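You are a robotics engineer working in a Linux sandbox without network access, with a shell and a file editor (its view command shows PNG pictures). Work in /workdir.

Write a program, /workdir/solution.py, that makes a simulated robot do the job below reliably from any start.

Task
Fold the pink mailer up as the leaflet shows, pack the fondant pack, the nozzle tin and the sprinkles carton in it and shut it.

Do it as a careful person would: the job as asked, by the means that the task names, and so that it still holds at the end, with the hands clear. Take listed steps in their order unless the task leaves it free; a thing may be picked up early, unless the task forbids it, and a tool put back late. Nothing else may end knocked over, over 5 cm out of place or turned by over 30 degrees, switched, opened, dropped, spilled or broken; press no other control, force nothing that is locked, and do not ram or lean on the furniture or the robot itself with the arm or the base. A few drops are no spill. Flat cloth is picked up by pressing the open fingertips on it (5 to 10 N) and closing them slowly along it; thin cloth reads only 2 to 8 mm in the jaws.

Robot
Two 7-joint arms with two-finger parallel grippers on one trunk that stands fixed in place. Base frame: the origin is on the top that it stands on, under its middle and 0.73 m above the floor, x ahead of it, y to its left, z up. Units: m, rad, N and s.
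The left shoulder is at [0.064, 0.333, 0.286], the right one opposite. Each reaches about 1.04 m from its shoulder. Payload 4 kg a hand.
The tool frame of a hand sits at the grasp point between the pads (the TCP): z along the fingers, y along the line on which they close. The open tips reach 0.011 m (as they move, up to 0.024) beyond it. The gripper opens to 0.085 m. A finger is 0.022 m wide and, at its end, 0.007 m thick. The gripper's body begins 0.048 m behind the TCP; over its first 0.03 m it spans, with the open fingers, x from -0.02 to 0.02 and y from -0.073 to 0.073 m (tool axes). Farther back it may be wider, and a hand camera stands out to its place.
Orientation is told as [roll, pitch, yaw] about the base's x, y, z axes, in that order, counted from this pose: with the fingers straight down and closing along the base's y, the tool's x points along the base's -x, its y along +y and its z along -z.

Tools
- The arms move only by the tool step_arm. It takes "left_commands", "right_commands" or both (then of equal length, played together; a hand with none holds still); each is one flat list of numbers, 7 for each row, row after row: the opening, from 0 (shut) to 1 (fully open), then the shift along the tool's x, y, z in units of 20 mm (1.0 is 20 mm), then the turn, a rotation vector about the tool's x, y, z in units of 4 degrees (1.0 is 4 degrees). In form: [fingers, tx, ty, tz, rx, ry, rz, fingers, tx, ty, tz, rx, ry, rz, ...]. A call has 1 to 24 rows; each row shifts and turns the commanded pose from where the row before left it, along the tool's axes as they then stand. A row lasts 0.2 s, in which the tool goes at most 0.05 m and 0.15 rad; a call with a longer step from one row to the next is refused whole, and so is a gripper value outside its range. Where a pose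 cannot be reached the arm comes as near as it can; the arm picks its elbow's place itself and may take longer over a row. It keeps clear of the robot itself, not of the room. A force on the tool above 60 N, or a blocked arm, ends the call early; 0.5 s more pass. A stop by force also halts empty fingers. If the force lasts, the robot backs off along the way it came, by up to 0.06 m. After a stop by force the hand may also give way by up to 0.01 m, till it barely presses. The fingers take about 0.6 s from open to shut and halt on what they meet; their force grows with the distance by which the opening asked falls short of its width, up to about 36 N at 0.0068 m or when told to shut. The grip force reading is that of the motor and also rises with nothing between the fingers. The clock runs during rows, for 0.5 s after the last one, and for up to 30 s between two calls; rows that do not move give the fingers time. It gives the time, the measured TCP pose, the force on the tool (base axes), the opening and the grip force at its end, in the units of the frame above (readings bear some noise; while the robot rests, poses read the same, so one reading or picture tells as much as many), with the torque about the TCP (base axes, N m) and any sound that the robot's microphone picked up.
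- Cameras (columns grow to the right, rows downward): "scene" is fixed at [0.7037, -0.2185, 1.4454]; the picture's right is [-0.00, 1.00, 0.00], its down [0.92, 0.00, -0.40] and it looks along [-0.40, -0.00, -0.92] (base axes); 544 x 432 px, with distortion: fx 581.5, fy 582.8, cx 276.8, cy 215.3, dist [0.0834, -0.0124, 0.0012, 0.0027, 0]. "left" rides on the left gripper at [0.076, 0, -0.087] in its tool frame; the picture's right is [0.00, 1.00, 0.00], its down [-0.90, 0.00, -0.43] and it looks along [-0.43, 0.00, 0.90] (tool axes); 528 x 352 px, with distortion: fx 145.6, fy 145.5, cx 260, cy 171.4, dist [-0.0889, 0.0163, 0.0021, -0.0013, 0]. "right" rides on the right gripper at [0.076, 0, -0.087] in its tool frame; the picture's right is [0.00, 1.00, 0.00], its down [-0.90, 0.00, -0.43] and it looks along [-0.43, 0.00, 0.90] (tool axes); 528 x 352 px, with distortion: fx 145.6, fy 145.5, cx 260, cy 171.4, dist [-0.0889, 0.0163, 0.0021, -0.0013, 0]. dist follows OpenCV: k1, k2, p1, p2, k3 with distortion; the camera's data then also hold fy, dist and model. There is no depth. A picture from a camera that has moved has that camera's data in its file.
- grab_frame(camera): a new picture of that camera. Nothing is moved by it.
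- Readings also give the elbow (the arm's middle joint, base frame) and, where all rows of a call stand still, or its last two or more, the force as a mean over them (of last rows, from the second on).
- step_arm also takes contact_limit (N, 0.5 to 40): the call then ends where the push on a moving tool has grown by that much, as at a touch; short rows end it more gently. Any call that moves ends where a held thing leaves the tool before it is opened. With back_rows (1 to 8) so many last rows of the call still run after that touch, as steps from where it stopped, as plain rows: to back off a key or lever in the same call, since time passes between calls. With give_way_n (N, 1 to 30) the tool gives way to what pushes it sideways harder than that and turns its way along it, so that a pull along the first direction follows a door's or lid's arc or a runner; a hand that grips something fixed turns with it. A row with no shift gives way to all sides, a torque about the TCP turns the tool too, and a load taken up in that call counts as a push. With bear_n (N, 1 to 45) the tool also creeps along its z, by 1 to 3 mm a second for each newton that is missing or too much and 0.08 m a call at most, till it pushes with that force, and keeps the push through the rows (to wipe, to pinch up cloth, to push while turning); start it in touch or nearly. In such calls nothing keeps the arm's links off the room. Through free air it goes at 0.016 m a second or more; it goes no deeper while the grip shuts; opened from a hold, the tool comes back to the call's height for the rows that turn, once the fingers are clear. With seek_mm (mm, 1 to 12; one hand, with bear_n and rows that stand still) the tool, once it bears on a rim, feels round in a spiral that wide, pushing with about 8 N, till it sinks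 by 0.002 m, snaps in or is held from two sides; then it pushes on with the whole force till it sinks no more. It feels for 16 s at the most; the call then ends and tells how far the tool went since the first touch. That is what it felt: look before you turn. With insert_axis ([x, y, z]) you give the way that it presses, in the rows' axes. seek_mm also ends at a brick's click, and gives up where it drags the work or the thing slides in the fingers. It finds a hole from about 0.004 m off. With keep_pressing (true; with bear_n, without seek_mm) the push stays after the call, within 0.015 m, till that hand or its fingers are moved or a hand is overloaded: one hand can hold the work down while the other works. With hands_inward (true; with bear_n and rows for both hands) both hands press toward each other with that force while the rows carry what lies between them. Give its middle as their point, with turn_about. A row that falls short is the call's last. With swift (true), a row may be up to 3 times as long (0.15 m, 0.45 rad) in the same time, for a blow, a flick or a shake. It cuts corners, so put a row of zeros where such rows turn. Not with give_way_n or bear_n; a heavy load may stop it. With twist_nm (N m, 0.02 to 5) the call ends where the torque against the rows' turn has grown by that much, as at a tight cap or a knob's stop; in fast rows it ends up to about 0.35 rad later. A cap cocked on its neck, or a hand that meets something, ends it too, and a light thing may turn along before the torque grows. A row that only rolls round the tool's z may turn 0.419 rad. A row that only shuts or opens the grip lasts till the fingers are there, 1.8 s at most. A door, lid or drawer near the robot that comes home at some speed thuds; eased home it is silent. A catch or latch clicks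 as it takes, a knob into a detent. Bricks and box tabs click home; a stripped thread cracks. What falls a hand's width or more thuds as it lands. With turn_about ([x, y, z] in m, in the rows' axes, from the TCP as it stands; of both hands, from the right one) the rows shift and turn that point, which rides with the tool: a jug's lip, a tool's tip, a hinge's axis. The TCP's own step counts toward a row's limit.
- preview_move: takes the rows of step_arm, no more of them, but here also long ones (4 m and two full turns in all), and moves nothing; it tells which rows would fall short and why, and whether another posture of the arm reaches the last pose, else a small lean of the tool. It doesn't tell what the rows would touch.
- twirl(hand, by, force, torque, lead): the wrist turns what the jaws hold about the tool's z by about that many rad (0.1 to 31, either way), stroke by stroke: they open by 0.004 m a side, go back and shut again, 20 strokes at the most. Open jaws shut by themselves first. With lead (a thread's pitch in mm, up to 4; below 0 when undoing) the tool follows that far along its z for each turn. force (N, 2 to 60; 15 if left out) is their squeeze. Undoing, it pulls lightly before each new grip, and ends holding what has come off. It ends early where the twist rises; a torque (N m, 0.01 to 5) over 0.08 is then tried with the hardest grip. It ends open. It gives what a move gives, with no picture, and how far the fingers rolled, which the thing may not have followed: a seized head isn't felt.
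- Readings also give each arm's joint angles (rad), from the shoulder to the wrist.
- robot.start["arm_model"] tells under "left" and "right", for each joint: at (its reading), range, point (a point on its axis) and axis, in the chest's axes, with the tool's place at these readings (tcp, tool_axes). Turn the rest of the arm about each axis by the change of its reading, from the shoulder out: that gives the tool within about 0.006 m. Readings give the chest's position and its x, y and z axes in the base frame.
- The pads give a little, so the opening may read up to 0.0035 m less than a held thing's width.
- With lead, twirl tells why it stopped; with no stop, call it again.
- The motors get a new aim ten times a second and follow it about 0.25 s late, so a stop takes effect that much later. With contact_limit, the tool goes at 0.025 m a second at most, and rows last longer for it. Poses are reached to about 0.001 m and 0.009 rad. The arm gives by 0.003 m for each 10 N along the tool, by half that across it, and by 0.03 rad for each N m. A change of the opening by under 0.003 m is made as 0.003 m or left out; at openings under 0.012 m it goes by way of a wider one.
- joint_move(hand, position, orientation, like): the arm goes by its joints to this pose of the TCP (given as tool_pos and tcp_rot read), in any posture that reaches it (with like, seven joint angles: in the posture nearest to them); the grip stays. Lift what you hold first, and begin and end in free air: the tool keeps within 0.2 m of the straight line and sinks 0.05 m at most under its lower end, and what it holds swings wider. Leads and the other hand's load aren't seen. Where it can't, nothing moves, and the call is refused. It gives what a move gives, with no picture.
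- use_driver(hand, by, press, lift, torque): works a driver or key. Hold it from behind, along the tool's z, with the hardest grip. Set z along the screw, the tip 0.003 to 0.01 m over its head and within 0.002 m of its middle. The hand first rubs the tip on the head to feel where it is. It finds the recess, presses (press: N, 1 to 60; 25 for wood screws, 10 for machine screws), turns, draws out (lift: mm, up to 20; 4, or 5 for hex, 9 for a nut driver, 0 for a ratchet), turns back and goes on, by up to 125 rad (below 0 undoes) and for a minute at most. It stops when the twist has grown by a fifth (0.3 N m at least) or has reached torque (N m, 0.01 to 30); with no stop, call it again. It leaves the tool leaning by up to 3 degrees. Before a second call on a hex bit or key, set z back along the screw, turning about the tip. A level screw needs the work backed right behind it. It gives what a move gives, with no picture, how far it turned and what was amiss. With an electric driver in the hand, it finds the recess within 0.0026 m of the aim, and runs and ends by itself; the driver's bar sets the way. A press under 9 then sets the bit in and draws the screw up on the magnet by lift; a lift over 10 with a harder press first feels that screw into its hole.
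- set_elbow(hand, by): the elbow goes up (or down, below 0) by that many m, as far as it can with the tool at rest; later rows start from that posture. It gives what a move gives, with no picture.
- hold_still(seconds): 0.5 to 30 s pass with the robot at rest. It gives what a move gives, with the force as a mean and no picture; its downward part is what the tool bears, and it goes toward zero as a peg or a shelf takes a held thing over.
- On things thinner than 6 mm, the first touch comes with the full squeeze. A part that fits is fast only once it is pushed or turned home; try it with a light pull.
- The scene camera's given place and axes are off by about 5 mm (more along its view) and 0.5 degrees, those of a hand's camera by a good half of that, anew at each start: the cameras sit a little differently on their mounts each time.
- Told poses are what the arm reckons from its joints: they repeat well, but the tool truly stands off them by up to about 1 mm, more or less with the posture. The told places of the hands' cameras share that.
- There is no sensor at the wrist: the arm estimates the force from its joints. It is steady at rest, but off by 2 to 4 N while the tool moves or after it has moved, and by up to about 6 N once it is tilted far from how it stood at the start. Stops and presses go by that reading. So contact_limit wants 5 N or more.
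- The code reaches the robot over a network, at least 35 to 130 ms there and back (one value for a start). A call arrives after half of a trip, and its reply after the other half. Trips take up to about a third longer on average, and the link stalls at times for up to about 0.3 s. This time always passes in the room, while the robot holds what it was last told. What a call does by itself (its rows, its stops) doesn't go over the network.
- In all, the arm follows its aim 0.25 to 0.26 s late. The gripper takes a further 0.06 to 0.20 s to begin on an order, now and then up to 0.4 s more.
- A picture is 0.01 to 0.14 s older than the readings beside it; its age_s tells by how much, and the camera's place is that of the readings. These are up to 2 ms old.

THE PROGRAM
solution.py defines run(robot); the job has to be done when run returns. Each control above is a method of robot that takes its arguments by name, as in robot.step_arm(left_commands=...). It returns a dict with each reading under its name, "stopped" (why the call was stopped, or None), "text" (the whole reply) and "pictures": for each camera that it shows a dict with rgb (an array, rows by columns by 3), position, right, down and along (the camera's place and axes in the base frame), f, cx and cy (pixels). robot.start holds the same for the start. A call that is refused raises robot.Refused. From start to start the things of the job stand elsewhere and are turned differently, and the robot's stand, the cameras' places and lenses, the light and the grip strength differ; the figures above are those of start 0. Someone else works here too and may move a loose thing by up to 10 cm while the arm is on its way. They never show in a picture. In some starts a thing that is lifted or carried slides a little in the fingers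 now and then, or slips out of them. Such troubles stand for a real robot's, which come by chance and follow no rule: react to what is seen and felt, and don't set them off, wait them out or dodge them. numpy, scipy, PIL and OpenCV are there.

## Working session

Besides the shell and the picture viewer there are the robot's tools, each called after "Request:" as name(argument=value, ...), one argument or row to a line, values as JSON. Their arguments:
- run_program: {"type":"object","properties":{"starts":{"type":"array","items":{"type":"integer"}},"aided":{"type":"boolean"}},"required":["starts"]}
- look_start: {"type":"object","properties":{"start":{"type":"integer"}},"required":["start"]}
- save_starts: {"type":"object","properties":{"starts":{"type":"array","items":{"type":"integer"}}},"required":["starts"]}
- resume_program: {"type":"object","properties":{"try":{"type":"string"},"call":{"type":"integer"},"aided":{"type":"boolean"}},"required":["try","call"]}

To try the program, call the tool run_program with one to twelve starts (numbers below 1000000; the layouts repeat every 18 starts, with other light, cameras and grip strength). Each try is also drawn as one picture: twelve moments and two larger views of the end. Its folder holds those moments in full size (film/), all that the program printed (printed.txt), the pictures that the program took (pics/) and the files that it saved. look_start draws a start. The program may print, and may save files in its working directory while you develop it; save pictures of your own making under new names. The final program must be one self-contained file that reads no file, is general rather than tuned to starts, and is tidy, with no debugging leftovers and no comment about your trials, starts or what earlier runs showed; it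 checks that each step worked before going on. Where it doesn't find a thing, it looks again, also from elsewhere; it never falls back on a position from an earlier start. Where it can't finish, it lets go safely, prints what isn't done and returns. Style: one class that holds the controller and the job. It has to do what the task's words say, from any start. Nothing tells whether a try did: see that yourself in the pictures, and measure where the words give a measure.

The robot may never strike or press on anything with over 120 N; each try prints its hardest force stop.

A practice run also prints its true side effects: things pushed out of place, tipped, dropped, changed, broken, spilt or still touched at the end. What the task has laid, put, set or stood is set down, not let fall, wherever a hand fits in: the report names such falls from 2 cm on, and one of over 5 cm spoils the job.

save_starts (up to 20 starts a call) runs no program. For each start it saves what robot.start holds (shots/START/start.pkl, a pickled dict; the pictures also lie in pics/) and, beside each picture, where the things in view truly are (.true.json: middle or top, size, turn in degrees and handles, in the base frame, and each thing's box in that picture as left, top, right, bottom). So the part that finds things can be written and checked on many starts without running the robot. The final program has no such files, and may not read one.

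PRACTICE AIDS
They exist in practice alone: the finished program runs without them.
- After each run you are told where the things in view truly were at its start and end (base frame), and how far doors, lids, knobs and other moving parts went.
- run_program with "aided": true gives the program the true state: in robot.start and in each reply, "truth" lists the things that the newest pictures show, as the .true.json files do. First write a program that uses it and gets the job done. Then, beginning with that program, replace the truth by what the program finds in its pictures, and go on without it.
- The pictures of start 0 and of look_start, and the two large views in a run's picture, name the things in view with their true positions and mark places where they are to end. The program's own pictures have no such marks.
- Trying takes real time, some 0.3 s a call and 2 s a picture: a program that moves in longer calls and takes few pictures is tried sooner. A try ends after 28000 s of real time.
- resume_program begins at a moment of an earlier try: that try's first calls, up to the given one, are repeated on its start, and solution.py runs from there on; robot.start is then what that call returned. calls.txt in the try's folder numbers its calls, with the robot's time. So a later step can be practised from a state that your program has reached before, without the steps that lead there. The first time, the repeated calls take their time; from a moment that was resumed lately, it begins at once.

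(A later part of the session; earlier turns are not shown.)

Request:
run_program(
  starts=[5,6,9,10,13,2,7,14],
  aided=true,
)

```text
start 5: the program ran to its end; ended at 574 s after 373 calls; force stops 2, the hardest at 62 N; side effects: none; picture: runs/046_start5/film.png
truly, at the start (base frame, m): pink mailer middle [0.169, 0.113, 0.002], turned -80.0 degrees; fondant pack middle [0.0, 0.55, 0.012], turned -140.0 degrees; pink mailer inside top [0.173, 0.113, 0.003], turned -80.0 degrees; nozzle tin middle [0.107, -0.192, 0.011], turned 125.0 degrees; sprinkles carton middle [0.282, -0.186, 0.013], turned 33.0 degrees; pink mailer right lid wing middle [0.357, 0.031, 0.002], turned to 0.0 degrees (shut 90.0, open 0.0); leaflet middle [0.482, 0.548, 0.133], turned -92.0 degrees; pink mailer right back ear middle [0.274, 0.005, 0.002], turned to 0.0 degrees (shut 90.0, open 0.0); pink mailer lid middle [0.336, 0.143, 0.002], turned to -0.0 degrees (shut 90.0, open 0.0); pink mailer tuck flap middle [0.415, 0.157, 0.002], turned to -0.0 degrees (shut 90.0, open 0.0); pink mailer back wall middle [0.253, 0.128, 0.002], turned to -0.0 degrees (shut 90.0, open 0.0); pink mailer right outer wall middle [0.192, -0.018, 0.002], turned to -0.0 degrees (shut 90.0, open 0.0); pink mailer right wall top middle [0.198, -0.05, 0.002], turned to 0.0 degrees (shut 90.0, open 0.0); pink mailer right inner wall middle [0.204, -0.081, 0.002], turned to 0.0 degrees (shut 90.0, open 0.0); pink mailer left lid wing middle [0.316, 0.254, 0.002], turned to 0.0 degrees (shut 90.0, open 0.0); pink mailer left back ear middle [0.23, 0.25, 0.002], turned to 0.0 degrees (shut 90.0, open 0.0)
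truly, at the end (base frame, m): pink mailer middle [0.301, -0.058, 0.037], turned 117.0 degrees; fondant pack middle [0.0, 0.55, 0.012], turned -140.0 degrees; pink mailer inside top [0.297, -0.06, 0.036], turned 117.0 degrees; nozzle tin middle [0.289, 0.356, 0.011], turned -60.0 degrees; sprinkles carton middle [0.291, -0.331, 0.013], turned 0.0 degrees; pink mailer left inner wall middle [0.36, -0.213, 0.061], turned to 87.4 degrees (shut 90.0, open 0.0); pink mailer left wall top middle [0.376, -0.204, 0.038], turned to 7.3 degrees (shut 90.0, open 0.0); pink mailer left front ear middle [0.356, -0.145, 0.087], turned to 83.5 degrees (shut 90.0, open 0.0); pink mailer left outer wall middle [0.362, -0.175, 0.038], turned to 0.1 degrees (shut 90.0, open 0.0); pink mailer left back ear middle [0.284, -0.182, 0.027], turned to 83.6 degrees (shut 90.0, open 0.0); pink mailer left lid wing middle [0.213, -0.231, 0.002], turned to 0.8 degrees (shut 90.0, open 0.0); leaflet middle [0.482, 0.548, 0.133], turned -92.0 degrees; pink mailer front wall middle [0.328, -0.043, 0.099], turned to 77.0 degrees (shut 90.0, open 0.0); pink mailer right front ear middle [0.262, 0.038, 0.087], turned to 83.6 degrees (shut 90.0, open 0.0); pink mailer right inner wall middle [0.207, 0.063, 0.071], turned to 74.9 degrees (shut 90.0, open 0.0); pink mailer back wall middle [0.236, -0.092, 0.002], turned to 39.2 degrees (shut 90.0, open 0.0)
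truly, parts that move: pink mailer right lid wing turns from 90 (shut) to 0 (open) degrees: 0 at the start, 0 to 0.5 on the way, 0.4 at the end; pink mailer right back ear turns from 90 (shut) to 0 (open) degrees: 0 at the start, 0 to 149.7 on the way, 55 at the end; pink mailer lid turns from 90 (shut) to 0 (open) degrees: -0 at the start, -0.4 to 0.1 on the way, -0.4 at the end; pink mailer tuck flap turns from 90 (shut) to 0 (open) degrees: -0 at the start, -0 to 0.1 on the way, 0 at the end; pink mailer back wall turns from 90 (shut) to 0 (open) degrees: -0 at the start, -0 to 85.6 on the way, 39.2 at the end; pink mailer right outer wall turns from 90 (shut) to 0 (open) degrees: -0 at the start, -0.1 to 90.6 on the way, 13.4 at the end; pink mailer right wall top turns from 90 (shut) to 0 (open) degrees: 0 at the start, 0 to 67.8 on the way, 30.8 at the end; pink mailer right inner wall turns from 90 (shut) to 0 (open) degrees: 0 at the start, 0 to 154.4 on the way, 74.9 at the end
Trouble while folding the front wall: stopped in row 12 (left hand): the force on the tool passed its limit at 60 N (the readings are from after the stop); the commanded pose is now the measured one.
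Trouble while creasing the ears and inner wall of an end: stopped in row 8 (right hand): the force on the tool passed its limit at 62 N (the readings are from after the stop); the commanded pose is now the measured one.
Trouble while locking the first end: the tabs did not click home.
Trouble while locking the first end: the fingers missed the card.
Trouble while locking the first end: the fingers missed the card.
Stopped: locking the first end keeps failing. Not done: locking the first end; locking the second end; packing the fondant pack; packing the nozzle tin; packing the sprinkles carton; lowering the lid; tucking the lid in.
end 373 574.1

start 6: the program ran to its end; ended at 641 s after 403 calls; force stops 0; side effects: none; picture: runs/046_start6/film.png
truly, at the start (base frame, m): pink mailer middle [0.184, 0.091, 0.002], turned -82.0 degrees; fondant pack middle [0.296, 0.324, 0.012], turned 84.0 degrees; pink mailer inside top [0.188, 0.091, 0.003], turned -82.0 degrees; nozzle tin middle [0.014, -0.106, 0.011], turned -70.0 degrees; sprinkles carton middle [0.142, -0.21, 0.013], turned 62.0 degrees; pink mailer right lid wing middle [0.368, 0.001, 0.002], turned to 0.0 degrees (shut 90.0, open 0.0); pink mailer right back ear middle [0.284, -0.022, 0.002], turned to 0.0 degrees (shut 90.0, open 0.0); pink mailer lid middle [0.352, 0.114, 0.002], turned to -0.0 degrees (shut 90.0, open 0.0); pink mailer tuck flap middle [0.431, 0.124, 0.002], turned to -0.0 degrees (shut 90.0, open 0.0); pink mailer back wall middle [0.269, 0.102, 0.002], turned to -0.0 degrees (shut 90.0, open 0.0); pink mailer right outer wall middle [0.202, -0.041, 0.002], turned to -0.0 degrees (shut 90.0, open 0.0); pink mailer right wall top middle [0.206, -0.073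, 0.002], turned to 0.0 degrees (shut 90.0, open 0.0); pink mailer right inner wall middle [0.21, -0.104, 0.002], turned to 0.0 degrees (shut 90.0, open 0.0); pink mailer left lid wing middle [0.337, 0.226, 0.002], turned to 0.0 degrees (shut 90.0, open 0.0); leaflet middle [0.507, 0.492, 0.133], turned -88.0 degrees; pink mailer left back ear middle [0.25, 0.226, 0.002], turned to 0.0 degrees (shut 90.0, open 0.0)
truly, at the end (base frame, m): pink mailer middle [0.304, -0.063, 0.037], turned 118.0 degrees; fondant pack middle [0.291, 0.33, 0.012], turned 1.0 degrees; pink mailer inside top [0.301, -0.065, 0.036], turned 118.0 degrees; nozzle tin middle [0.258, 0.405, 0.011], turned 0.0 degrees; sprinkles carton middle [0.291, -0.354, 0.013], turned 59.0 degrees; pink mailer left inner wall middle [0.364, -0.217, 0.061], turned to 87.7 degrees (shut 90.0, open 0.0); pink mailer left wall top middle [0.38, -0.209, 0.038], turned to 8.9 degrees (shut 90.0, open 0.0); pink mailer left front ear middle [0.36, -0.149, 0.087], turned to 83.8 degrees (shut 90.0, open 0.0); pink mailer left outer wall middle [0.366, -0.18, 0.038], turned to 0.0 degrees (shut 90.0, open 0.0); pink mailer left back ear middle [0.288, -0.187, 0.027], turned to 84.9 degrees (shut 90.0, open 0.0); leaflet middle [0.507, 0.492, 0.133], turned -88.0 degrees; pink mailer left lid wing middle [0.217, -0.237, 0.002], turned to 0.7 degrees (shut 90.0, open 0.0); pink mailer front wall middle [0.332, -0.048, 0.098], turned to 77.7 degrees (shut 90.0, open 0.0); pink mailer back wall middle [0.239, -0.097, 0.002], turned to 38.9 degrees (shut 90.0, open 0.0); pink mailer right front ear middle [0.266, 0.031, 0.086], turned to 86.4 degrees (shut 90.0, open 0.0); pink mailer right inner wall middle [0.212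, 0.054, 0.072], turned to 76.4 degrees (shut 90.0, open 0.0)
truly, parts that move: pink mailer right lid wing turns from 90 (shut) to 0 (open) degrees: 0 at the start, 0 to 0.7 on the way, 0.6 at the end; pink mailer right back ear turns from 90 (shut) to 0 (open) degrees: 0 at the start, 0 to 149.4 on the way, 53 at the end; pink mailer lid turns from 90 (shut) to 0 (open) degrees: -0 at the start, -0.4 to 0.2 on the way, -0.4 at the end; pink mailer tuck flap turns from 90 (shut) to 0 (open) degrees: -0 at the start, -0 to -0 on the way, 0 at the end; pink mailer back wall turns from 90 (shut) to 0 (open) degrees: -0 at the start, -0.1 to 87 on the way, 38.9 at the end; pink mailer right outer wall turns from 90 (shut) to 0 (open) degrees: -0 at the start, -0.1 to 90.5 on the way, 16.4 at the end; pink mailer right wall top turns from 90 (shut) to 0 (open) degrees: 0 at the start, 0 to 71.5 on the way, 33.4 at the end; pink mailer right inner wall turns from 90 (shut) to 0 (open) degrees: 0 at the start, 0 to 154.4 on the way, 76.4 at the end
Trouble while moving the sprinkles carton aside: the sprinkles carton is not where it was.
Trouble while folding the front wall: the fold front rests at -1 degrees.
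Trouble while folding the front wall: the fold front rests at 16 degrees.
Trouble while locking the first end: the tabs did not click home.
Trouble while locking the first end: the fingers missed the card.
Trouble while locking the first end: the fingers missed the card.
Stopped: locking the first end keeps failing. Not done: locking the first end; locking the second end; packing the fondant pack; packing the nozzle tin; packing the sprinkles carton; lowering the lid; tucking the lid in.
end 403 641.1

start 9: the program ran to its end; ended at 496 s after 328 calls; force stops 1, the hardest at 64 N; side effects: none; picture: runs/046_start9/film.png
truly, at the start (base frame, m): pink mailer middle [0.166, 0.118, 0.002], turned -104.0 degrees; fondant pack middle [0.042, 0.567, 0.012], turned 30.0 degrees; pink mailer inside top [0.17, 0.117, 0.003], turned -104.0 degrees; nozzle tin middle [0.009, -0.092, 0.011], turned -161.0 degrees; sprinkles carton middle [0.372, -0.106, 0.013], turned 168.0 degrees; leaflet middle [0.535, 0.447, 0.133], turned -91.0 degrees; pink mailer tuck flap middle [0.408, 0.057, 0.002], turned to -0.0 degrees (shut 90.0, open 0.0); pink mailer right lid wing middle [0.304, -0.033, 0.002], turned to 0.0 degrees (shut 90.0, open 0.0); pink mailer lid middle [0.331, 0.077, 0.002], turned to -0.0 degrees (shut 90.0, open 0.0); pink mailer back wall middle [0.249, 0.097, 0.002], turned to -0.0 degrees (shut 90.0, open 0.0); pink mailer right back ear middle [0.217, -0.023, 0.002], turned to 0.0 degrees (shut 90.0, open 0.0); pink mailer left lid wing middle [0.359, 0.186, 0.002], turned to 0.0 degrees (shut 90.0, open 0.0); pink mailer left back ear middle [0.279, 0.219, 0.002], turned to 0.0 degrees (shut 90.0, open 0.0); pink mailer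 right outer wall middle [0.134, -0.01, 0.002], turned to -0.0 degrees (shut 90.0, open 0.0); pink mailer right wall top middle [0.126, -0.041, 0.002], turned to 0.0 degrees (shut 90.0, open 0.0); pink mailer right inner wall middle [0.118, -0.072, 0.002], turned to 0.0 degrees (shut 90.0, open 0.0)
truly, at the end (base frame, m): pink mailer middle [0.362, -0.091, 0.04], turned 119.0 degrees; fondant pack middle [0.042, 0.567, 0.012], turned 30.0 degrees; pink mailer inside top [0.358, -0.093, 0.038], turned 119.0 degrees; nozzle tin middle [0.222, -0.356, 0.011], turned -180.0 degrees; sprinkles carton middle [0.334, -0.355, 0.013], turned 90.0 degrees; pink mailer left inner wall middle [0.425, -0.244, 0.062], turned to 87.1 degrees (shut 90.0, open 0.0); pink mailer left front ear middle [0.418, -0.177, 0.092], turned to 84.0 degrees (shut 90.0, open 0.0); pink mailer left wall top middle [0.442, -0.235, 0.04], turned to 9.0 degrees (shut 90.0, open 0.0); pink mailer left back ear middle [0.351, -0.214, 0.027], turned to 85.4 degrees (shut 90.0, open 0.0); pink mailer left outer wall middle [0.427, -0.206, 0.04], turned to -0.1 degrees (shut 90.0, open 0.0); pink mailer left lid wing middle [0.281, -0.266, 0.002], turned to 0.5 degrees (shut 90.0, open 0.0); leaflet middle [0.535, 0.447, 0.133], turned -91.0 degrees; pink mailer front wall middle [0.387, -0.077, 0.103], turned to 74.5 degrees (shut 90.0, open 0.0); pink mailer back wall middle [0.3, -0.126, 0.002], turned to 42.2 degrees (shut 90.0, open 0.0); pink mailer lid middle [0.227, -0.167, 0.002], turned to -0.1 degrees (shut 90.0, open 0.0); pink mailer tuck flap middle [0.157, -0.206, 0.002], turned to 0.3 degrees (shut 90.0, open 0.0)
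truly, parts that move: pink mailer tuck flap turns from 90 (shut) to 0 (open) degrees: -0 at the start, -0 to 0.3 on the way, 0.3 at the end; pink mailer right lid wing turns from 90 (shut) to 0 (open) degrees: 0 at the start, 0 to 1.4 on the way, 1.4 at the end; pink mailer lid turns from 90 (shut) to 0 (open) degrees: -0 at the start, -0.5 to 0.2 on the way, -0.1 at the end; pink mailer back wall turns from 90 (shut) to 0 (open) degrees: -0 at the start, -0 to 85.3 on the way, 42.2 at the end; pink mailer right back ear turns from 90 (shut) to 0 (open) degrees: 0 at the start, 0 to 149.6 on the way, 52.4 at the end; pink mailer left lid wing turns from 90 (shut) to 0 (open) degrees: 0 at the start, 0 to 0.7 on the way, 0.5 at the end; pink mailer left back ear turns from 90 (shut) to 0 (open) degrees: 0 at the start, 0 to 151.2 on the way, 85.4 at the end; pink mailer right outer wall turns from 90 (shut) to 0 (open) degrees: -0 at the start, -0.1 to 90.5 on the way, 28.2 at the end
Trouble while moving the nozzle tin aside: the nozzle tin is not where it was.
Trouble while locking the first end: the tabs did not click home.
Trouble while locking the first end: stopped in row 3 (left hand): the force on the tool passed its limit at 64 N (the readings are from after the stop); the commanded pose is now the measured one.
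Trouble while locking the first end: the fingers missed the card.
Stopped: locking the first end keeps failing. Not done: locking the first end; locking the second end; packing the fondant pack; packing the nozzle tin; packing the sprinkles carton; lowering the lid; tucking the lid in.
end 328 495.7

start 10: the program ran to its end; ended at 523 s after 350 calls; force stops 0; side effects: none; picture: runs/046_start10/film.png
truly, at the start (base frame, m): pink mailer middle [0.195, 0.157, 0.002], turned -79.0 degrees; fondant pack middle [0.107, 0.545, 0.012], turned -101.0 degrees; pink mailer inside top [0.199, 0.158, 0.003], turned -79.0 degrees; nozzle tin middle [0.13, -0.185, 0.011], turned -176.0 degrees; sprinkles carton middle [0.07, -0.095, 0.013], turned 60.0 degrees; leaflet middle [0.482, 0.603, 0.133], turned -96.0 degrees; pink mailer right lid wing middle [0.383, 0.079, 0.002], turned to 0.0 degrees (shut 90.0, open 0.0); pink mailer right back ear middle [0.301, 0.051, 0.002], turned to 0.0 degrees (shut 90.0, open 0.0); pink mailer right wall top middle [0.226, -0.005, 0.002], turned to 0.0 degrees (shut 90.0, open 0.0); pink mailer right inner wall middle [0.232, -0.036, 0.002], turned to 0.0 degrees (shut 90.0, open 0.0); pink mailer right outer wall middle [0.22, 0.027, 0.002], turned to -0.0 degrees (shut 90.0, open 0.0); pink mailer lid middle [0.361, 0.19, 0.002], turned to -0.0 degrees (shut 90.0, open 0.0); pink mailer back wall middle [0.279, 0.174, 0.002], turned to -0.0 degrees (shut 90.0, open 0.0); pink mailer tuck flap middle [0.44, 0.205, 0.002], turned to -0.0 degrees (shut 90.0, open 0.0); pink mailer right front ear middle [0.136, 0.019, 0.002], turned to -0.0 degrees (shut 90.0, open 0.0); pink mailer left lid wing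 middle [0.34, 0.301, 0.002], turned to 0.0 degrees (shut 90.0, open 0.0)
truly, at the end (base frame, m): pink mailer middle [0.304, -0.059, 0.035], turned 118.0 degrees; fondant pack middle [0.107, 0.545, 0.012], turned -101.0 degrees; pink mailer inside top [0.3, -0.061, 0.034], turned 118.0 degrees; nozzle tin middle [0.293, -0.351, 0.011], turned -120.0 degrees; sprinkles carton middle [0.292, 0.38, 0.013], turned 180.0 degrees; pink mailer left inner wall middle [0.365, -0.213, 0.059], turned to 87.3 degrees (shut 90.0, open 0.0); pink mailer left wall top middle [0.38, -0.205, 0.036], turned to 9.3 degrees (shut 90.0, open 0.0); pink mailer left front ear middle [0.362, -0.144, 0.084], turned to 83.8 degrees (shut 90.0, open 0.0); pink mailer left outer wall middle [0.366, -0.177, 0.035], turned to 0.0 degrees (shut 90.0, open 0.0); pink mailer left back ear middle [0.287, -0.184, 0.027], turned to 85.0 degrees (shut 90.0, open 0.0); pink mailer left lid wing middle [0.215, -0.234, 0.002], turned to 0.7 degrees (shut 90.0, open 0.0); pink mailer front wall middle [0.334, -0.043, 0.094], turned to 78.0 degrees (shut 90.0, open 0.0); pink mailer right front ear middle [0.267, 0.036, 0.083], turned to 86.5 degrees (shut 90.0, open 0.0); pink mailer back wall middle [0.238, -0.094, 0.002], turned to 36.2 degrees (shut 90.0, open 0.0); leaflet middle [0.482, 0.603, 0.133], turned -96.0 degrees; pink mailer right inner wall middle [0.211, 0.063, 0.07], turned to 74.6 degrees (shut 90.0, open 0.0)
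truly, parts that move: pink mailer right lid wing turns from 90 (shut) to 0 (open) degrees: 0 at the start, 0 to 0.6 on the way, 0.5 at the end; pink mailer right back ear turns from 90 (shut) to 0 (open) degrees: 0 at the start, 0 to 150.5 on the way, 54.4 at the end; pink mailer right wall top turns from 90 (shut) to 0 (open) degrees: 0 at the start, 0 to 65 on the way, 29.9 at the end; pink mailer right inner wall turns from 90 (shut) to 0 (open) degrees: 0 at the start, 0 to 154.3 on the way, 74.6 at the end; pink mailer right outer wall turns from 90 (shut) to 0 (open) degrees: -0 at the start, -0.1 to 90.5 on the way, 13.7 at the end; pink mailer lid turns from 90 (shut) to 0 (open) degrees: -0 at the start, -0.5 to 0.2 on the way, -0.5 at the end; pink mailer back wall turns from 90 (shut) to 0 (open) degrees: -0 at the start, -0 to 82.5 on the way, 36.2 at the end; pink mailer tuck flap turns from 90 (shut) to 0 (open) degrees: -0 at the start, -0 to 0.1 on the way, 0.1 at the end
Trouble while folding the front wall: the fold front rests at 18 degrees.
Trouble while locking the first end: the tabs did not click home.
Trouble while locking the first end: the fingers missed the card.
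Trouble while locking the first end: the fingers missed the card.
Stopped: locking the first end keeps failing. Not done: locking the first end; locking the second end; packing the fondant pack; packing the nozzle tin; packing the sprinkles carton; lowering the lid; tucking the lid in.
end 350 523.1

start 13: the program ran to its end; ended at 469 s after 301 calls; force stops 2, the hardest at 65 N; side effects: none; picture: runs/046_start13/film.png
truly, at the start (base frame, m): pink mailer middle [0.206, -0.144, 0.002], turned 60.0 degrees; fondant pack middle [0.231, -0.525, 0.012], turned -44.0 degrees; pink mailer inside top [0.202, -0.142, 0.003], turned 60.0 degrees; nozzle tin middle [0.278, 0.151, 0.011], turned -20.0 degrees; sprinkles carton middle [0.098, 0.193, 0.013], turned 162.0 degrees; pink mailer right front ear middle [0.341, -0.078, 0.002], turned to -0.0 degrees (shut 90.0, open 0.0); pink mailer right inner wall middle [0.304, 0.026, 0.002], turned to 0.0 degrees (shut 90.0, open 0.0); pink mailer left front ear middle [0.216, -0.294, 0.002], turned to -0.0 degrees (shut 90.0, open 0.0); pink mailer right wall top middle [0.289, -0.001, 0.002], turned to 0.0 degrees (shut 90.0, open 0.0); pink mailer right outer wall middle [0.272, -0.029, 0.002], turned to -0.0 degrees (shut 90.0, open 0.0); pink mailer front wall middle [0.28, -0.187, 0.002], turned to 0.0 degrees (shut 90.0, open 0.0)
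truly, at the end (base frame, m): pink mailer middle [0.292, -0.096, 0.036], turned 103.0 degrees; fondant pack middle [0.231, -0.525, 0.012], turned -44.0 degrees; pink mailer inside top [0.288, -0.097, 0.035], turned 103.0 degrees; nozzle tin middle [0.291, 0.329, 0.011], turned -1.0 degrees; sprinkles carton middle [0.219, 0.379, 0.013], turned -149.0 degrees; pink mailer left inner wall middle [0.311, -0.261, 0.06], turned to 87.6 degrees (shut 90.0, open 0.0); pink mailer left front ear middle [0.326, -0.193, 0.086], turned to 84.8 degrees (shut 90.0, open 0.0); pink mailer left wall top middle [0.328, -0.257, 0.037], turned to 8.7 degrees (shut 90.0, open 0.0); pink mailer left outer wall middle [0.321, -0.226, 0.036], turned to 0.1 degrees (shut 90.0, open 0.0); pink mailer left back ear middle [0.244, -0.212, 0.027], turned to 85.1 degrees (shut 90.0, open 0.0); pink mailer front wall middle [0.325, -0.089, 0.097], turned to 75.8 degrees (shut 90.0, open 0.0); pink mailer left lid wing middle [0.162, -0.242, 0.003], turned to 0.4 degrees (shut 90.0, open 0.0); pink mailer back wall middle [0.22, -0.113, 0.002], turned to 37.9 degrees (shut 90.0, open 0.0); pink mailer right front ear middle [0.28, 0.006, 0.086], turned to 84.9 degrees (shut 90.0, open 0.0); pink mailer right outer wall middle [0.253, 0.024, 0.05], turned to 38.9 degrees (shut 90.0, open 0.0); pink mailer right inner wall middle [0.23, 0.018, 0.081], turned to 79.7 degrees (shut 90.0, open 0.0)
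truly, parts that move: pink mailer right front ear turns from 90 (shut) to 0 (open) degrees: -0 at the start, -8.3 to 151.3 on the way, 84.9 at the end; pink mailer right inner wall turns from 90 (shut) to 0 (open) degrees: 0 at the start, 0 to 154.4 on the way, 79.7 at the end; pink mailer left front ear turns from 90 (shut) to 0 (open) degrees: -0 at the start, -8.3 to 151.7 on the way, 84.8 at the end; pink mailer right wall top turns from 90 (shut) to 0 (open) degrees: 0 at the start, 0 to 72.7 on the way, 32.9 at the end; pink mailer right outer wall turns from 90 (shut) to 0 (open) degrees: -0 at the start, -0.1 to 90.5 on the way, 38.9 at the end; pink mailer front wall turns from 90 (shut) to 0 (open) degrees: 0 at the start, 0 to 138.8 on the way, 75.8 at the end; pink mailer left outer wall turns from 90 (shut) to 0 (open) degrees: -0 at the start, -0.1 to 1.1 on the way, 0.1 at the end; pink mailer left wall top turns from 90 (shut) to 0 (open) degrees: 0 at the start, 0 to 22 on the way, 8.7 at the end
Trouble while locking the first end: the tabs did not click home.
Trouble while locking the first end: stopped in row 3 (left hand): the force on the tool passed its limit at 62 N (the readings are from after the stop); the commanded pose is now the measured one.
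Trouble while locking the first end: stopped in row 3 (left hand): the force on the tool passed its limit at 65 N (the readings are from after the stop); the commanded pose is now the measured one.
Stopped: locking the first end keeps failing. Not done: locking the first end; locking the second end; packing the fondant pack; packing the nozzle tin; packing the sprinkles carton; lowering the lid; tucking the lid in.
end 301 468.5

start 2: the program ran to its end; ended at 564 s after 351 calls; force stops 2, the hardest at 67 N; side effects: none; picture: runs/046_start2/film.png
truly, at the start (base frame, m): pink mailer middle [0.237, -0.083, 0.002], turned 91.0 degrees; fondant pack middle [0.224, -0.478, 0.012], turned 23.0 degrees; pink mailer inside top [0.233, -0.083, 0.003], turned 91.0 degrees; nozzle tin middle [0.321, 0.142, 0.011], turned -121.0 degrees; sprinkles carton middle [0.111, 0.137, 0.013], turned -138.0 degrees; pink mailer right front ear middle [0.318, 0.044, 0.002], turned to -0.0 degrees (shut 90.0, open 0.0); pink mailer left front ear middle [0.324, -0.206, 0.002], turned to -0.0 degrees (shut 90.0, open 0.0); pink mailer left inner wall middle [0.242, -0.279, 0.002], turned to 0.0 degrees (shut 90.0, open 0.0); pink mailer left wall top middle [0.241, -0.247, 0.002], turned to 0.0 degrees (shut 90.0, open 0.0); pink mailer front wall middle [0.322, -0.081, 0.002], turned to 0.0 degrees (shut 90.0, open 0.0); pink mailer left outer wall middle [0.24, -0.215, 0.002], turned to -0.0 degrees (shut 90.0, open 0.0)
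truly, at the end (base frame, m): pink mailer middle [0.336, -0.101, 0.035], turned 101.0 degrees; fondant pack middle [0.224, -0.478, 0.012], turned 23.0 degrees; pink mailer inside top [0.332, -0.102, 0.034], turned 101.0 degrees; nozzle tin middle [0.292, 0.329, 0.011], turned -179.0 degrees; sprinkles carton middle [0.292, -0.355, 0.013], turned -180.0 degrees; pink mailer left inner wall middle [0.35, -0.267, 0.059], turned to 87.3 degrees (shut 90.0, open 0.0); pink mailer left front ear middle [0.369, -0.205, 0.084], turned to 71.0 degrees (shut 90.0, open 0.0); pink mailer left wall top middle [0.367, -0.263, 0.036], turned to 8.4 degrees (shut 90.0, open 0.0); pink mailer left outer wall middle [0.361, -0.231, 0.035], turned to 0.0 degrees (shut 90.0, open 0.0); pink mailer left back ear middle [0.283, -0.216, 0.027], turned to 83.8 degrees (shut 90.0, open 0.0); pink mailer front wall middle [0.369, -0.095, 0.095], turned to 77.7 degrees (shut 90.0, open 0.0); pink mailer left lid wing middle [0.201, -0.243, 0.002], turned to 0.4 degrees (shut 90.0, open 0.0); pink mailer back wall middle [0.263, -0.115, 0.002], turned to 36.2 degrees (shut 90.0, open 0.0); pink mailer lid middle [0.18, -0.131, 0.002], turned to 0.1 degrees (shut 90.0, open 0.0); pink mailer right inner wall middle [0.281, 0.012, 0.08], turned to 80.4 degrees (shut 90.0, open 0.0); pink mailer right outer wall middle [0.301, 0.019, 0.051], turned to 41.9 degrees (shut 90.0, open 0.0)
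truly, parts that move: pink mailer right front ear turns from 90 (shut) to 0 (open) degrees: -0 at the start, -6.8 to 153.4 on the way, 86.3 at the end; pink mailer left front ear turns from 90 (shut) to 0 (open) degrees: -0 at the start, -6.8 to 148.6 on the way, 71 at the end; pink mailer left inner wall turns from 90 (shut) to 0 (open) degrees: 0 at the start, 0 to 154.4 on the way, 87.3 at the end; pink mailer left wall top turns from 90 (shut) to 0 (open) degrees: 0 at the start, 0 to 21.6 on the way, 8.4 at the end; pink mailer front wall turns from 90 (shut) to 0 (open) degrees: 0 at the start, 0 to 138.1 on the way, 77.7 at the end; pink mailer left outer wall turns from 90 (shut) to 0 (open) degrees: -0 at the start, -0.1 to 1 on the way, 0 at the end; pink mailer right inner wall turns from 90 (shut) to 0 (open) degrees: 0 at the start, 0 to 154.3 on the way, 80.4 at the end; pink mailer right wall top turns from 90 (shut) to 0 (open) degrees: 0 at the start, 0 to 72.1 on the way, 35.2 at the end
Trouble while looking for the mailer and the things: the fondant pack is not found.
Trouble while creasing the ears and inner wall of an end: stopped in row 3 (left hand): the force on the tool passed its limit at 60 N (the readings are from after the stop); the commanded pose is now the measured one.
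Trouble while locking the first end: the tabs did not click home.
Trouble while locking the first end: stopped in row 3 (left hand): the force on the tool passed its limit at 67 N (the readings are from after the stop); the commanded pose is now the measured one.
Trouble while locking the first end: the fingers missed the card.
Stopped: locking the first end keeps failing. Not done: locking the first end; locking the second end; packing the fondant pack; packing the nozzle tin; packing the sprinkles carton; lowering the lid; tucking the lid in.
end 351 563.9

start 7: the program ran to its end; ended at 442 s after 310 calls; force stops 0; side effects: none; picture: runs/046_start7/film.png
truly, at the start (base frame, m): pink mailer middle [0.271, -0.071, 0.002], turned 91.0 degrees; fondant pack middle [0.239, -0.417, 0.012], turned -7.0 degrees; pink mailer inside top [0.267, -0.071, 0.003], turned 91.0 degrees; nozzle tin middle [0.232, 0.281, 0.011], turned 65.0 degrees; sprinkles carton middle [0.003, 0.222, 0.013], turned -18.0 degrees; pink mailer left front ear middle [0.356, -0.195, 0.002], turned to -0.0 degrees (shut 90.0, open 0.0); pink mailer left inner wall middle [0.273, -0.267, 0.002], turned to 0.0 degrees (shut 90.0, open 0.0); pink mailer left wall top middle [0.273, -0.235, 0.002], turned to 0.0 degrees (shut 90.0, open 0.0); pink mailer left outer wall middle [0.272, -0.203, 0.002], turned to -0.0 degrees (shut 90.0, open 0.0); pink mailer front wall middle [0.356, -0.07, 0.002], turned to -0.0 degrees (shut 90.0, open 0.0); pink mailer right front ear middle [0.354, 0.055, 0.002], turned to -0.0 degrees (shut 90.0, open 0.0); pink mailer right inner wall middle [0.269, 0.126, 0.002], turned to 0.0 degrees (shut 90.0, open 0.0); pink mailer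 right wall top middle [0.27, 0.094, 0.002], turned to 0.0 degrees (shut 90.0, open 0.0); pink mailer right outer wall middle [0.27, 0.062, 0.002], turned to 0.0 degrees (shut 90.0, open 0.0); pink mailer left back ear middle [0.188, -0.196, 0.002], turned to 0.0 degrees (shut 90.0, open 0.0); pink mailer right back ear middle [0.186, 0.053, 0.002], turned to 0.0 degrees (shut 90.0, open 0.0)
truly, at the end (base frame, m): pink mailer middle [0.3, -0.058, 0.037], turned 118.0 degrees; fondant pack middle [0.239, -0.417, 0.012], turned -7.0 degrees; pink mailer inside top [0.296, -0.06, 0.036], turned 118.0 degrees; nozzle tin middle [0.292, 0.328, 0.011], turned -31.0 degrees; sprinkles carton middle [0.29, -0.353, 0.013], turned 147.0 degrees; pink mailer left inner wall middle [0.361, -0.212, 0.06], turned to 87.3 degrees (shut 90.0, open 0.0); pink mailer left wall top middle [0.377, -0.203, 0.038], turned to 8.2 degrees (shut 90.0, open 0.0); pink mailer left front ear middle [0.356, -0.144, 0.085], turned to 84.0 degrees (shut 90.0, open 0.0); pink mailer left outer wall middle [0.362, -0.175, 0.037], turned to 0.0 degrees (shut 90.0, open 0.0); pink mailer left back ear middle [0.284, -0.182, 0.027], turned to 84.3 degrees (shut 90.0, open 0.0); pink mailer left lid wing middle [0.213, -0.232, 0.002], turned to 0.2 degrees (shut 90.0, open 0.0); pink mailer front wall middle [0.327, -0.043, 0.097], turned to 79.0 degrees (shut 90.0, open 0.0); pink mailer right wall top middle [0.215, 0.081, 0.049], turned to 33.2 degrees (shut 90.0, open 0.0); pink mailer right front ear middle [0.26, 0.037, 0.085], turned to 85.8 degrees (shut 90.0, open 0.0); pink mailer back wall middle [0.235, -0.092, 0.002], turned to 38.4 degrees (shut 90.0, open 0.0); pink mailer right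 inner wall middle [0.207, 0.061, 0.07], turned to 77.1 degrees (shut 90.0, open 0.0)
truly, parts that move: pink mailer left front ear turns from 90 (shut) to 0 (open) degrees: -0 at the start, -9 to 150.4 on the way, 84 at the end; pink mailer left inner wall turns from 90 (shut) to 0 (open) degrees: 0 at the start, -0.1 to 154.4 on the way, 87.3 at the end; pink mailer left wall top turns from 90 (shut) to 0 (open) degrees: 0 at the start, -0.1 to 21.2 on the way, 8.2 at the end; pink mailer left outer wall turns from 90 (shut) to 0 (open) degrees: -0 at the start, -0.1 to 1.1 on the way, 0 at the end; pink mailer front wall turns from 90 (shut) to 0 (open) degrees: -0 at the start, -0 to 139.2 on the way, 79 at the end; pink mailer right front ear turns from 90 (shut) to 0 (open) degrees: -0 at the start, -9 to 152.9 on the way, 85.8 at the end; pink mailer right inner wall turns from 90 (shut) to 0 (open) degrees: 0 at the start, 0 to 154.3 on the way, 77.1 at the end; pink mailer right wall top turns from 90 (shut) to 0 (open) degrees: 0 at the start, 0 to 70.4 on the way, 33.2 at the end
Trouble while moving the sprinkles carton aside: a pose is out of reach.
Trouble while locking the first end: the tabs did not click home.
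Trouble while locking the first end: the fingers missed the card.
Trouble while locking the first end: the fingers missed the card.
Stopped: locking the first end keeps failing. Not done: locking the first end; locking the second end; packing the fondant pack; packing the nozzle tin; packing the sprinkles carton; lowering the lid; tucking the lid in.
end 310 441.5

start 14: the program ran to its end; ended at 565 s after 370 calls; force stops 0; side effects: none; picture: runs/046_start14/film.png
truly, at the start (base frame, m): pink mailer middle [0.242, -0.063, 0.002], turned 74.0 degrees; fondant pack middle [0.194, -0.414, 0.012], turned 39.0 degrees; pink mailer inside top [0.239, -0.062, 0.003], turned 74.0 degrees; nozzle tin middle [0.212, 0.267, 0.011], turned -98.0 degrees; sprinkles carton middle [-0.002, 0.147, 0.013], turned -27.0 degrees; pink mailer right front ear middle [0.358, 0.033, 0.002], turned to -0.0 degrees (shut 90.0, open 0.0); pink mailer right inner wall middle [0.297, 0.126, 0.002], turned to 0.0 degrees (shut 90.0, open 0.0); pink mailer right wall top middle [0.288, 0.095, 0.002], turned to 0.0 degrees (shut 90.0, open 0.0); pink mailer right outer wall middle [0.279, 0.064, 0.002], turned to -0.0 degrees (shut 90.0, open 0.0); pink mailer left front ear middle [0.288, -0.207, 0.002], turned to -0.0 degrees (shut 90.0, open 0.0); pink mailer front wall middle [0.324, -0.087, 0.002], turned to 0.0 degrees (shut 90.0, open 0.0); pink mailer right back ear middle [0.196, 0.08, 0.002], turned to 0.0 degrees (shut 90.0, open 0.0); pink mailer left outer wall middle [0.205, -0.191, 0.002], turned to -0.0 degrees (shut 90.0, open 0.0); pink mailer left wall top middle [0.196, -0.222, 0.002], turned to 0.0 degrees (shut 90.0, open 0.0);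 pink mailer left inner wall middle [0.188, -0.252, 0.002], turned to 0.0 degrees (shut 90.0, open 0.0); pink mailer back wall middle [0.16, -0.039, 0.002], turned to -0.0 degrees (shut 90.0, open 0.0)
truly, at the end (base frame, m): pink mailer middle [0.245, 0.0, 0.002], turned 90.0 degrees; fondant pack middle [0.309, -0.253, 0.021], turned 4.0 degrees; pink mailer inside top [0.241, 0.0, 0.003], turned 90.0 degrees; nozzle tin middle [0.292, 0.329, 0.011], turned 0.0 degrees; sprinkles carton middle [0.254, 0.404, 0.013], turned 0.0 degrees; pink mailer left lid wing middle [0.187, -0.113, 0.115], turned to 0.2 degrees (shut 90.0, open 0.0); pink mailer left wall top middle [0.245, -0.1, 0.06], turned to 75.3 degrees (shut 90.0, open 0.0); pink mailer right lid wing middle [0.187, 0.113, 0.115], turned to 0.2 degrees (shut 90.0, open 0.0); pink mailer right wall top middle [0.245, 0.1, 0.06], turned to 77.8 degrees (shut 90.0, open 0.0); pink mailer left outer wall middle [0.245, -0.104, 0.031], turned to 89.7 degrees (shut 90.0, open 0.0); pink mailer right outer wall middle [0.245, 0.103, 0.031], turned to 89.6 degrees (shut 90.0, open 0.0); pink mailer left inner wall middle [0.245, -0.097, 0.033], turned to 103.8 degrees (shut 90.0, open 0.0); pink mailer right inner wall middle [0.245, 0.096, 0.032], turned to 101.4 degrees (shut 90.0, open 0.0); pink mailer front wall middle [0.301, 0.0, 0.03], turned to 90.3 degrees (shut 90.0, open 0.0); pink mailer tuck flap middle [0.186, 0.0, 0.195], turned to -0.0 degrees (shut 90.0, open 0.0); pink mailer lid middle [0.187, 0.0, 0.114], turned to -0.1 degrees (shut 90.0, open 0.0)
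truly, parts that move: pink mailer right front ear turns from 90 (shut) to 0 (open) degrees: -0 at the start, -10 to 153.4 on the way, 89.5 at the end; pink mailer right inner wall turns from 90 (shut) to 0 (open) degrees: 0 at the start, 0 to 154.4 on the way, 101.4 at the end; pink mailer right wall top turns from 90 (shut) to 0 (open) degrees: 0 at the start, 0 to 83 on the way, 77.8 at the end; pink mailer right outer wall turns from 90 (shut) to 0 (open) degrees: -0 at the start, -0.1 to 90.5 on the way, 89.6 at the end; pink mailer left front ear turns from 90 (shut) to 0 (open) degrees: -0 at the start, -10 to 149.7 on the way, 89.5 at the end; pink mailer front wall turns from 90 (shut) to 0 (open) degrees: 0 at the start, 0 to 139.6 on the way, 90.3 at the end; pink mailer right back ear turns from 90 (shut) to 0 (open) degrees: 0 at the start, 0 to 148.9 on the way, 89.5 at the end; pink mailer left outer wall turns from 90 (shut) to 0 (open) degrees: -0 at the start, -0.1 to 90.6 on the way, 89.7 at the end
Trouble while packing the fondant pack: the fingers did not close on the fondant pack.
Trouble while packing the fondant pack: the fingers did not close on the fondant pack.
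Trouble while packing the fondant pack: the fingers did not close on the fondant pack.
Stopped: packing the fondant pack keeps failing. Not done: packing the fondant pack; packing the nozzle tin; packing the sprinkles carton; lowering the lid; tucking the lid in.
end 370 564.8
```

```bash
cd /workdir && for s in 7 14; do echo "== $s"; awk '/STEP 5/{c++} c==1' runs/046_start$s/log.txt | awk '/raise_back/{f=1} f' | sed 's/ SILL[lr][-0-9]* q\[[^]]*\]//g; s/<first_end//' | cut -c1-150 | awk '/STEP 6|TROUBLE/{print; exit} {print}' | tail -48; done
```

```text
== 7
   c200 t276 raise_back:1172 |L [100  19  84] g34 F[ 0  1 -1] 
   c201 t278 raise_back:1174 |R [-100   34   24] g3 F[1 2 6] 
   c202 t280 slide:1081<raise_back |R [-107   67   24] g3 F[ 0 -5 10] 
   c203 t281 grip:260<raise_outer |L [108 -15  83] g0 F[ 1  1 -1] |R [-99  32  24] g3 F[ 0 -5 10] 
   c204 t283 travel:313<approach |L [189   8  89] g0 F[-1 -1 -2] |R [-99  32  24] g3 F[ 0 -5 10] 
 LOOK locate:1484<look<approach lr d0.3 m0.016 cpu0.2 t283 v54 at[201.2 -72.9  92.3] err[0.2 2.1 0. ] back=86/86 frea+=86/85 baea+=86/89 in+=88/88 bae
   c207 t286 travel:313<approach |L [189   8  89] g0 F[-1 -1 -1] |R [-103   38   24] g3 F[ 0 -4 10] 
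 LOOK locate:1484<look<approach lr d0.3 m0.015 cpu0.2 t286 v56 at[201.1 -73.2  92.3] err[0.1 1.8 0. ] in-=88/92
   c210 t288 raise_outer:1191 |L [189   8   8] g0 F[ 0 -1 -1] |R [-103   38   24] g3 F[ 0 -4  9] 
   c211 t289 raise_outer:1192 |L [168   8   2] g0 F[12 -2 11] |R [-105   41   24] g3 F[-5 -1  9] 
   c212 t291 raise_outer:1193 |L [149   8  45] g0 F[11 -1  6] |R [-106   41   24] g3 F[-7 -1  8] 
   c213 t293 wait:268<raise_outer |L [149   8  45] g0 F[10  0  6] |R [-106   41   24] g3 F[-7 -1  8] 
   c214 t294 raise_outer:1196 |L [189   8  88] g0 F[1 1 0] |R [-105   41   24] g3 F[-4  0  9] 
 LOOK locate:1484<look<raise_outer lrs d0.3 m0.013 cpu0.3 t294 v59 at[200.4 -76.7  90.9] err[-0.6  1.3 -0.3] baea+=86/89 ou+=18/19 ri+=10/11 in+=89/90
 GAUGE ou+ 19
   c218 t298 raise_outer:1199 |L [113   7  36] g0 F[ 1 -1 -1] |R [-102   38   24] g3 F[-4  1  8] 
   c219 t300 wait:268<raise_outer |L [113   8  37] g0 F[ 1 -1 -1] |R [-102   38   24] g3 F[-4  1  8] 
   c220 t302 raise_outer:1201 |L [167   7  94] g0 F[0 0 0] |R [-102   38   24] g3 F[-3  1  6] 
 LOOK locate:1484<look<confirm lrs d0.3 m0.015 cpu0.3 t302 v62 at[203.5 -78.3  88.8] err[-0.5  1.7 -0. ] frea+=89/85 baea+=89/89 ou+=47/49 ri+=9/10 in
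 GAUGE ou+ 49
   c224 t304 grip:260<latch |L [170  15 106] g85 F[ 0 -1  0] |R [-102   37   24] g3 F[-3  1  7] 
   c225 t305 latch:1217 |L [114   8  45] g85 F[-2  0  1] |R [-102   37   24] g3 F[-2  1  7] 
   c226 t310 raise_elbow:279<latch |L [115   8  45] g85 F[ 0 -1  0] |R [-101   37   24] g3 F[-2  1  6] ['left hand out of reach, approached as far as 
   c227 t311 latch:1219 |L [63  7 64] g85 F[ 1  0 -2] |R [-102   37   24] g3 F[-3  1  6] 
   c228 t314 latch:1220 |L [88  7 36] g32 F[-2 -1  1] |R [-101   37   24] g3 F[-2  0  6] 
   c229 t315 latch:1222 |L [89 20 40] g32 F[0 0 1] |R [-101   36   24] g3 F[-1  0  6] 
   c230 t317 latch:1224 |L [97 28 40] g23 F[-12  -1  23] |R [-99  36  24] g3 F[3 0 7] 
   c231 t318 latch:1231 |L [103  29  38] g21 F[-11  -1  14] |R [-98  35  24] g3 F[5 0 7] 
   c232 t320 latch:1235 |L [105  29  32] g21 F[-7 -1 16] |R [-98  35  24] g3 F[6 0 7] 
   c233 t321 latch:1235 |L [105  29  30] g22 F[-3  1 28] |R [-98  35  24] g3 F[5 0 7] 
   c234 t323 latch:1235 |L [106  28  26] g22 F[-2  1 32] 
   c235 t324 wait:268<latch |L [107  28  25] g22 F[-1  2 34] |R [-98  35  24] g3 F[5 0 7] 
   c236 t326 latch:1231 |L [107  28  25] g22 F[-4  0 32] |R [-98  35  24] g3 F[ 5 -1  7] 
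   c237 t326 latch:1235 |L [107  28  25] g22 F[-2  2 42] 
   c238 t328 wait:268<latch |L [107  28  25] g22 F[-2  2 42] |R [-98  35  24] g3 F[5 1 7] 
   c239 t329 latch:1231 |L [107  28  25] g23 F[-5  4 39] |R [-98  35  24] g3 F[5 1 7] 
   c240 t330 latch:1235 |L [107  28  25] g24 F[-4  4 47] |R [-98  35  24] g3 F[5 1 6] 
   c241 t331 wait:268<latch |L [107  27  25] g24 F[-4  3 47] 
   c242 t333 latch:1231 |L [107  27  25] g25 F[-6  1 43] |R [-98  35  24] g3 F[6 1 7] 
   c243 t334 wait:268<latch |L [107  27  25] g26 F[-6  1 43] |R [-98  35  24] g3 F[6 1 7] 
   c244 t336 latch:1231 |L [108  26  26] g27 F[-9 -1 41] |R [-97  35  24] g3 F[7 3 4] 
   c245 t336 latch:1235 |L [108  26  25] g27 F[-9 -3 45] |R [-97  35  24] g3 F[7 3 5] 
   c246 t338 wait:268<latch |L [108  26  25] g27 F[-6  3 46] |R [-97  35  24] g3 F[7 0 7] 
   c247 t339 latch:1231 |L [108  26  26] g29 F[-9  1 43] |R [-97  35  24] g3 F[8 1 6] 
   c248 t341 wait:268<latch |L [108  26  25] g29 F[-10   0  44] |R [-97  35  24] g3 F[8 2 6] 
   c249 t344 latch:1239 |L [88  7 75] g32 F[0 0 0] |R [-100   35   24] g3 F[1 0 6] 
   c250 t344 latch:1240 |L [119 -11 126] g32 F[-1  1  1] 
TROUBLE RuntimeError('the tabs did not click home')
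== 14
 LOOK locate:1484<look<approach lr d0.2 m0.021 cpu0.2 t326 v56 at[204.1 -74.1  90.6] err[0.1 1.9 0.1] in-=88/88
   c210 t328 raise_outer:1191 |L [189   8   9] g0 F[-1  1  0] |R [-101   39   24] g3 F[ 1 -2 13] 
   c211 t330 raise_outer:1192 |L [168   7   2] g0 F[12 -2  9] |R [-104   41   24] g3 F[-5  0 10] 
   c212 t332 raise_outer:1193 |L [149   8  45] g0 F[12  0  6] |R [-105   42   24] g3 F[-5  0 10] 
   c213 t334 wait:268<raise_outer |L [149   8  45] g0 F[12  0  6] |R [-105   42   24] g3 F[-5  0 10] 
   c214 t335 raise_outer:1196 |L [190   7  89] g0 F[1 1 0] |R [-104   42   24] g3 F[-4  1 10] 
 LOOK locate:1484<look<raise_outer lrs d0.2 m0.021 cpu0.2 t335 v59 at[202.4 -78.3  89.6] err[0.4 1.7 0.2] ou+=18/20 in+=89/88 frea-=85/86
 GAUGE ou+ 20
   c218 t338 raise_outer:1199 |L [113   7  37] g0 F[ 2  1 -2] |R [-101   39   23] g3 F[-6  4 10] 
   c219 t342 wait:268<raise_outer |L [113   7  37] g0 F[ 2  0 -1] |R [-101   39   23] g3 F[-6  4 10] 
   c220 t343 raise_outer:1201 |L [167   7  94] g0 F[-1  1  0] |R [-101   39   23] g3 F[-6  4 10] 
 LOOK locate:1484<look<confirm lrs d0.3 m0.024 cpu0.2 t343 v62 at[204.  -79.8  88.2] err[-0.   2.2  0.5] frea+=89/85 baea+=89/89 ou+=48/49 ri+=7/9 in+
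 GAUGE ou+ 49
   c224 t346 grip:260<latch |L [170  11 107] g85 F[-1  1  0] |R [-100   38   23] g3 F[-6  4 10] 
   c225 t347 latch:1217 |L [115   8  45] g85 F[ 0  0 -1] |R [-100   38   23] g3 F[-5  4 10] 
   c226 t351 raise_elbow:279<latch |L [115   8  45] g85 F[0 0 0] |R [-100   38   23] g3 F[-5  4 10] ['left hand out of reach, approached as far as the
   c227 t352 latch:1219 |L [64  7 64] g85 F[0 1 0] |R [-100   38   23] g3 F[-5  4 10] 
   c228 t354 latch:1220 |L [88  7 37] g32 F[-1  1  1] |R [-100   38   23] g3 F[-2  5 11] 
   c229 t356 latch:1222 |L [89 20 41] g32 F[1 0 1] |R [-100   38   23] g3 F[-1  5 12] 
   c230 t359 latch:1224 |L [102  28  35] g20 F[-1  1  1] |R [-96  36  24] g3 F[-1  4 -1] ['row 7 (left hand): the held thing left the tool']
   c231 t360 latch:1224 |L [104  30  33] g19 F[-6  1  6] 
   c232 t361 latch:1229 |L [106  30  30] g20 F[-5  0 12] 
   c233 t362 latch:1229 |L [107  29  27] g20 F[-2  1 19] 
   c234 t362 latch:1229 |L [107  29  26] g20 F[ 0  0 28] 
   c235 t364 latch:1231 |L [108  29  25] g20 F[-3  1 23] |R [-95  35  24] g3 F[1 3 1] 
   c236 t364 latch:1235 |L [108  29  25] g21 F[-1  2 38] 
   c237 t365 latch:1235 |L [108  28  24] g21 F[ 0  4 44] |R [-95  35  24] g3 F[1 3 2] 
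   c238 t367 wait:268<latch |L [108  28  24] g21 F[ 0  3 43] 
   c239 t368 latch:1231 |L [108  28  24] g22 F[-1  2 41] 
   c240 t369 latch:1235 |L [108  28  24] g22 F[-1  3 45] 
   c241 t371 wait:268<latch |L [108  28  24] g22 F[-2  3 45] |R [-95  35  24] g3 F[ 2  7 -1] 
   c242 t372 latch:1231 |L [109  28  24] g24 F[-2  3 45] |R [-94  36  24] g3 F[2 5 2] 
   c243 t374 wait:268<latch |L [109  28  24] g24 F[-3  2 44] 
   c244 t376 latch:1231 |L [109  26  24] g25 F[-5  0 39] |R [-94  36  24] g3 F[ 6  7 -1] 
   c245 t377 latch:1235 |L [109  26  24] g26 F[-5 -1 46] |R [-94  36  24] g3 F[6 6 1] 
   c246 t378 wait:268<latch |L [109  26  23] g26 F[-5  0 47] 
   c247 t380 latch:1231 |L [110  25  23] g26 F[-5  0 43] |R [-93  36  24] g3 F[8 6 1] 
   c248 t381 wait:268<latch |L [110  25  23] g27 F[-5  1 40] |R [-93  36  24] g3 F[9 5 0] 
   c249 t383 latch:1231 |L [110  25  24] g28 F[-9 -3 40] |R [-93  36  24] g3 F[7 5 4] ['heard: click, click']
   c250 t384 wait:268<latch |L [110  25  23] g28 F[-9 -3 37] |R [-93  36  24] g3 F[7 5 1] 
   c251 t387 latch:1239 |L [90  8 75] g32 F[1 1 0] |R [-96  36  24] g3 F[1 2 2] 
   c252 t388 latch:1240 |L [120 -10 126] g32 F[ 0  0 -1] 
   c253 t389 grip:260<let_go |L [120  -9 126] g32 F[ 0  0 -1] |R [-96  35  25] g36 F[1 2 1] 
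   c254 t390 let_go:1086 |R [-96   4  76] g36 F[ 0  2 -3] 
   c255 t394 travel:313<rest |L [ 404 -149  173] g32 F[1 0 0] |R [-234 -167  172] g36 F[ 1  1 -1] 
   c256 t397 swing:273<rest |L [ 405 -149  170] g32 F[0 1 0] 
   c257 t399 swing:273<rest |R [-235 -168  170] g36 F[ 2  2 -1] 
STEP 6 locking the second end c257 t399
```

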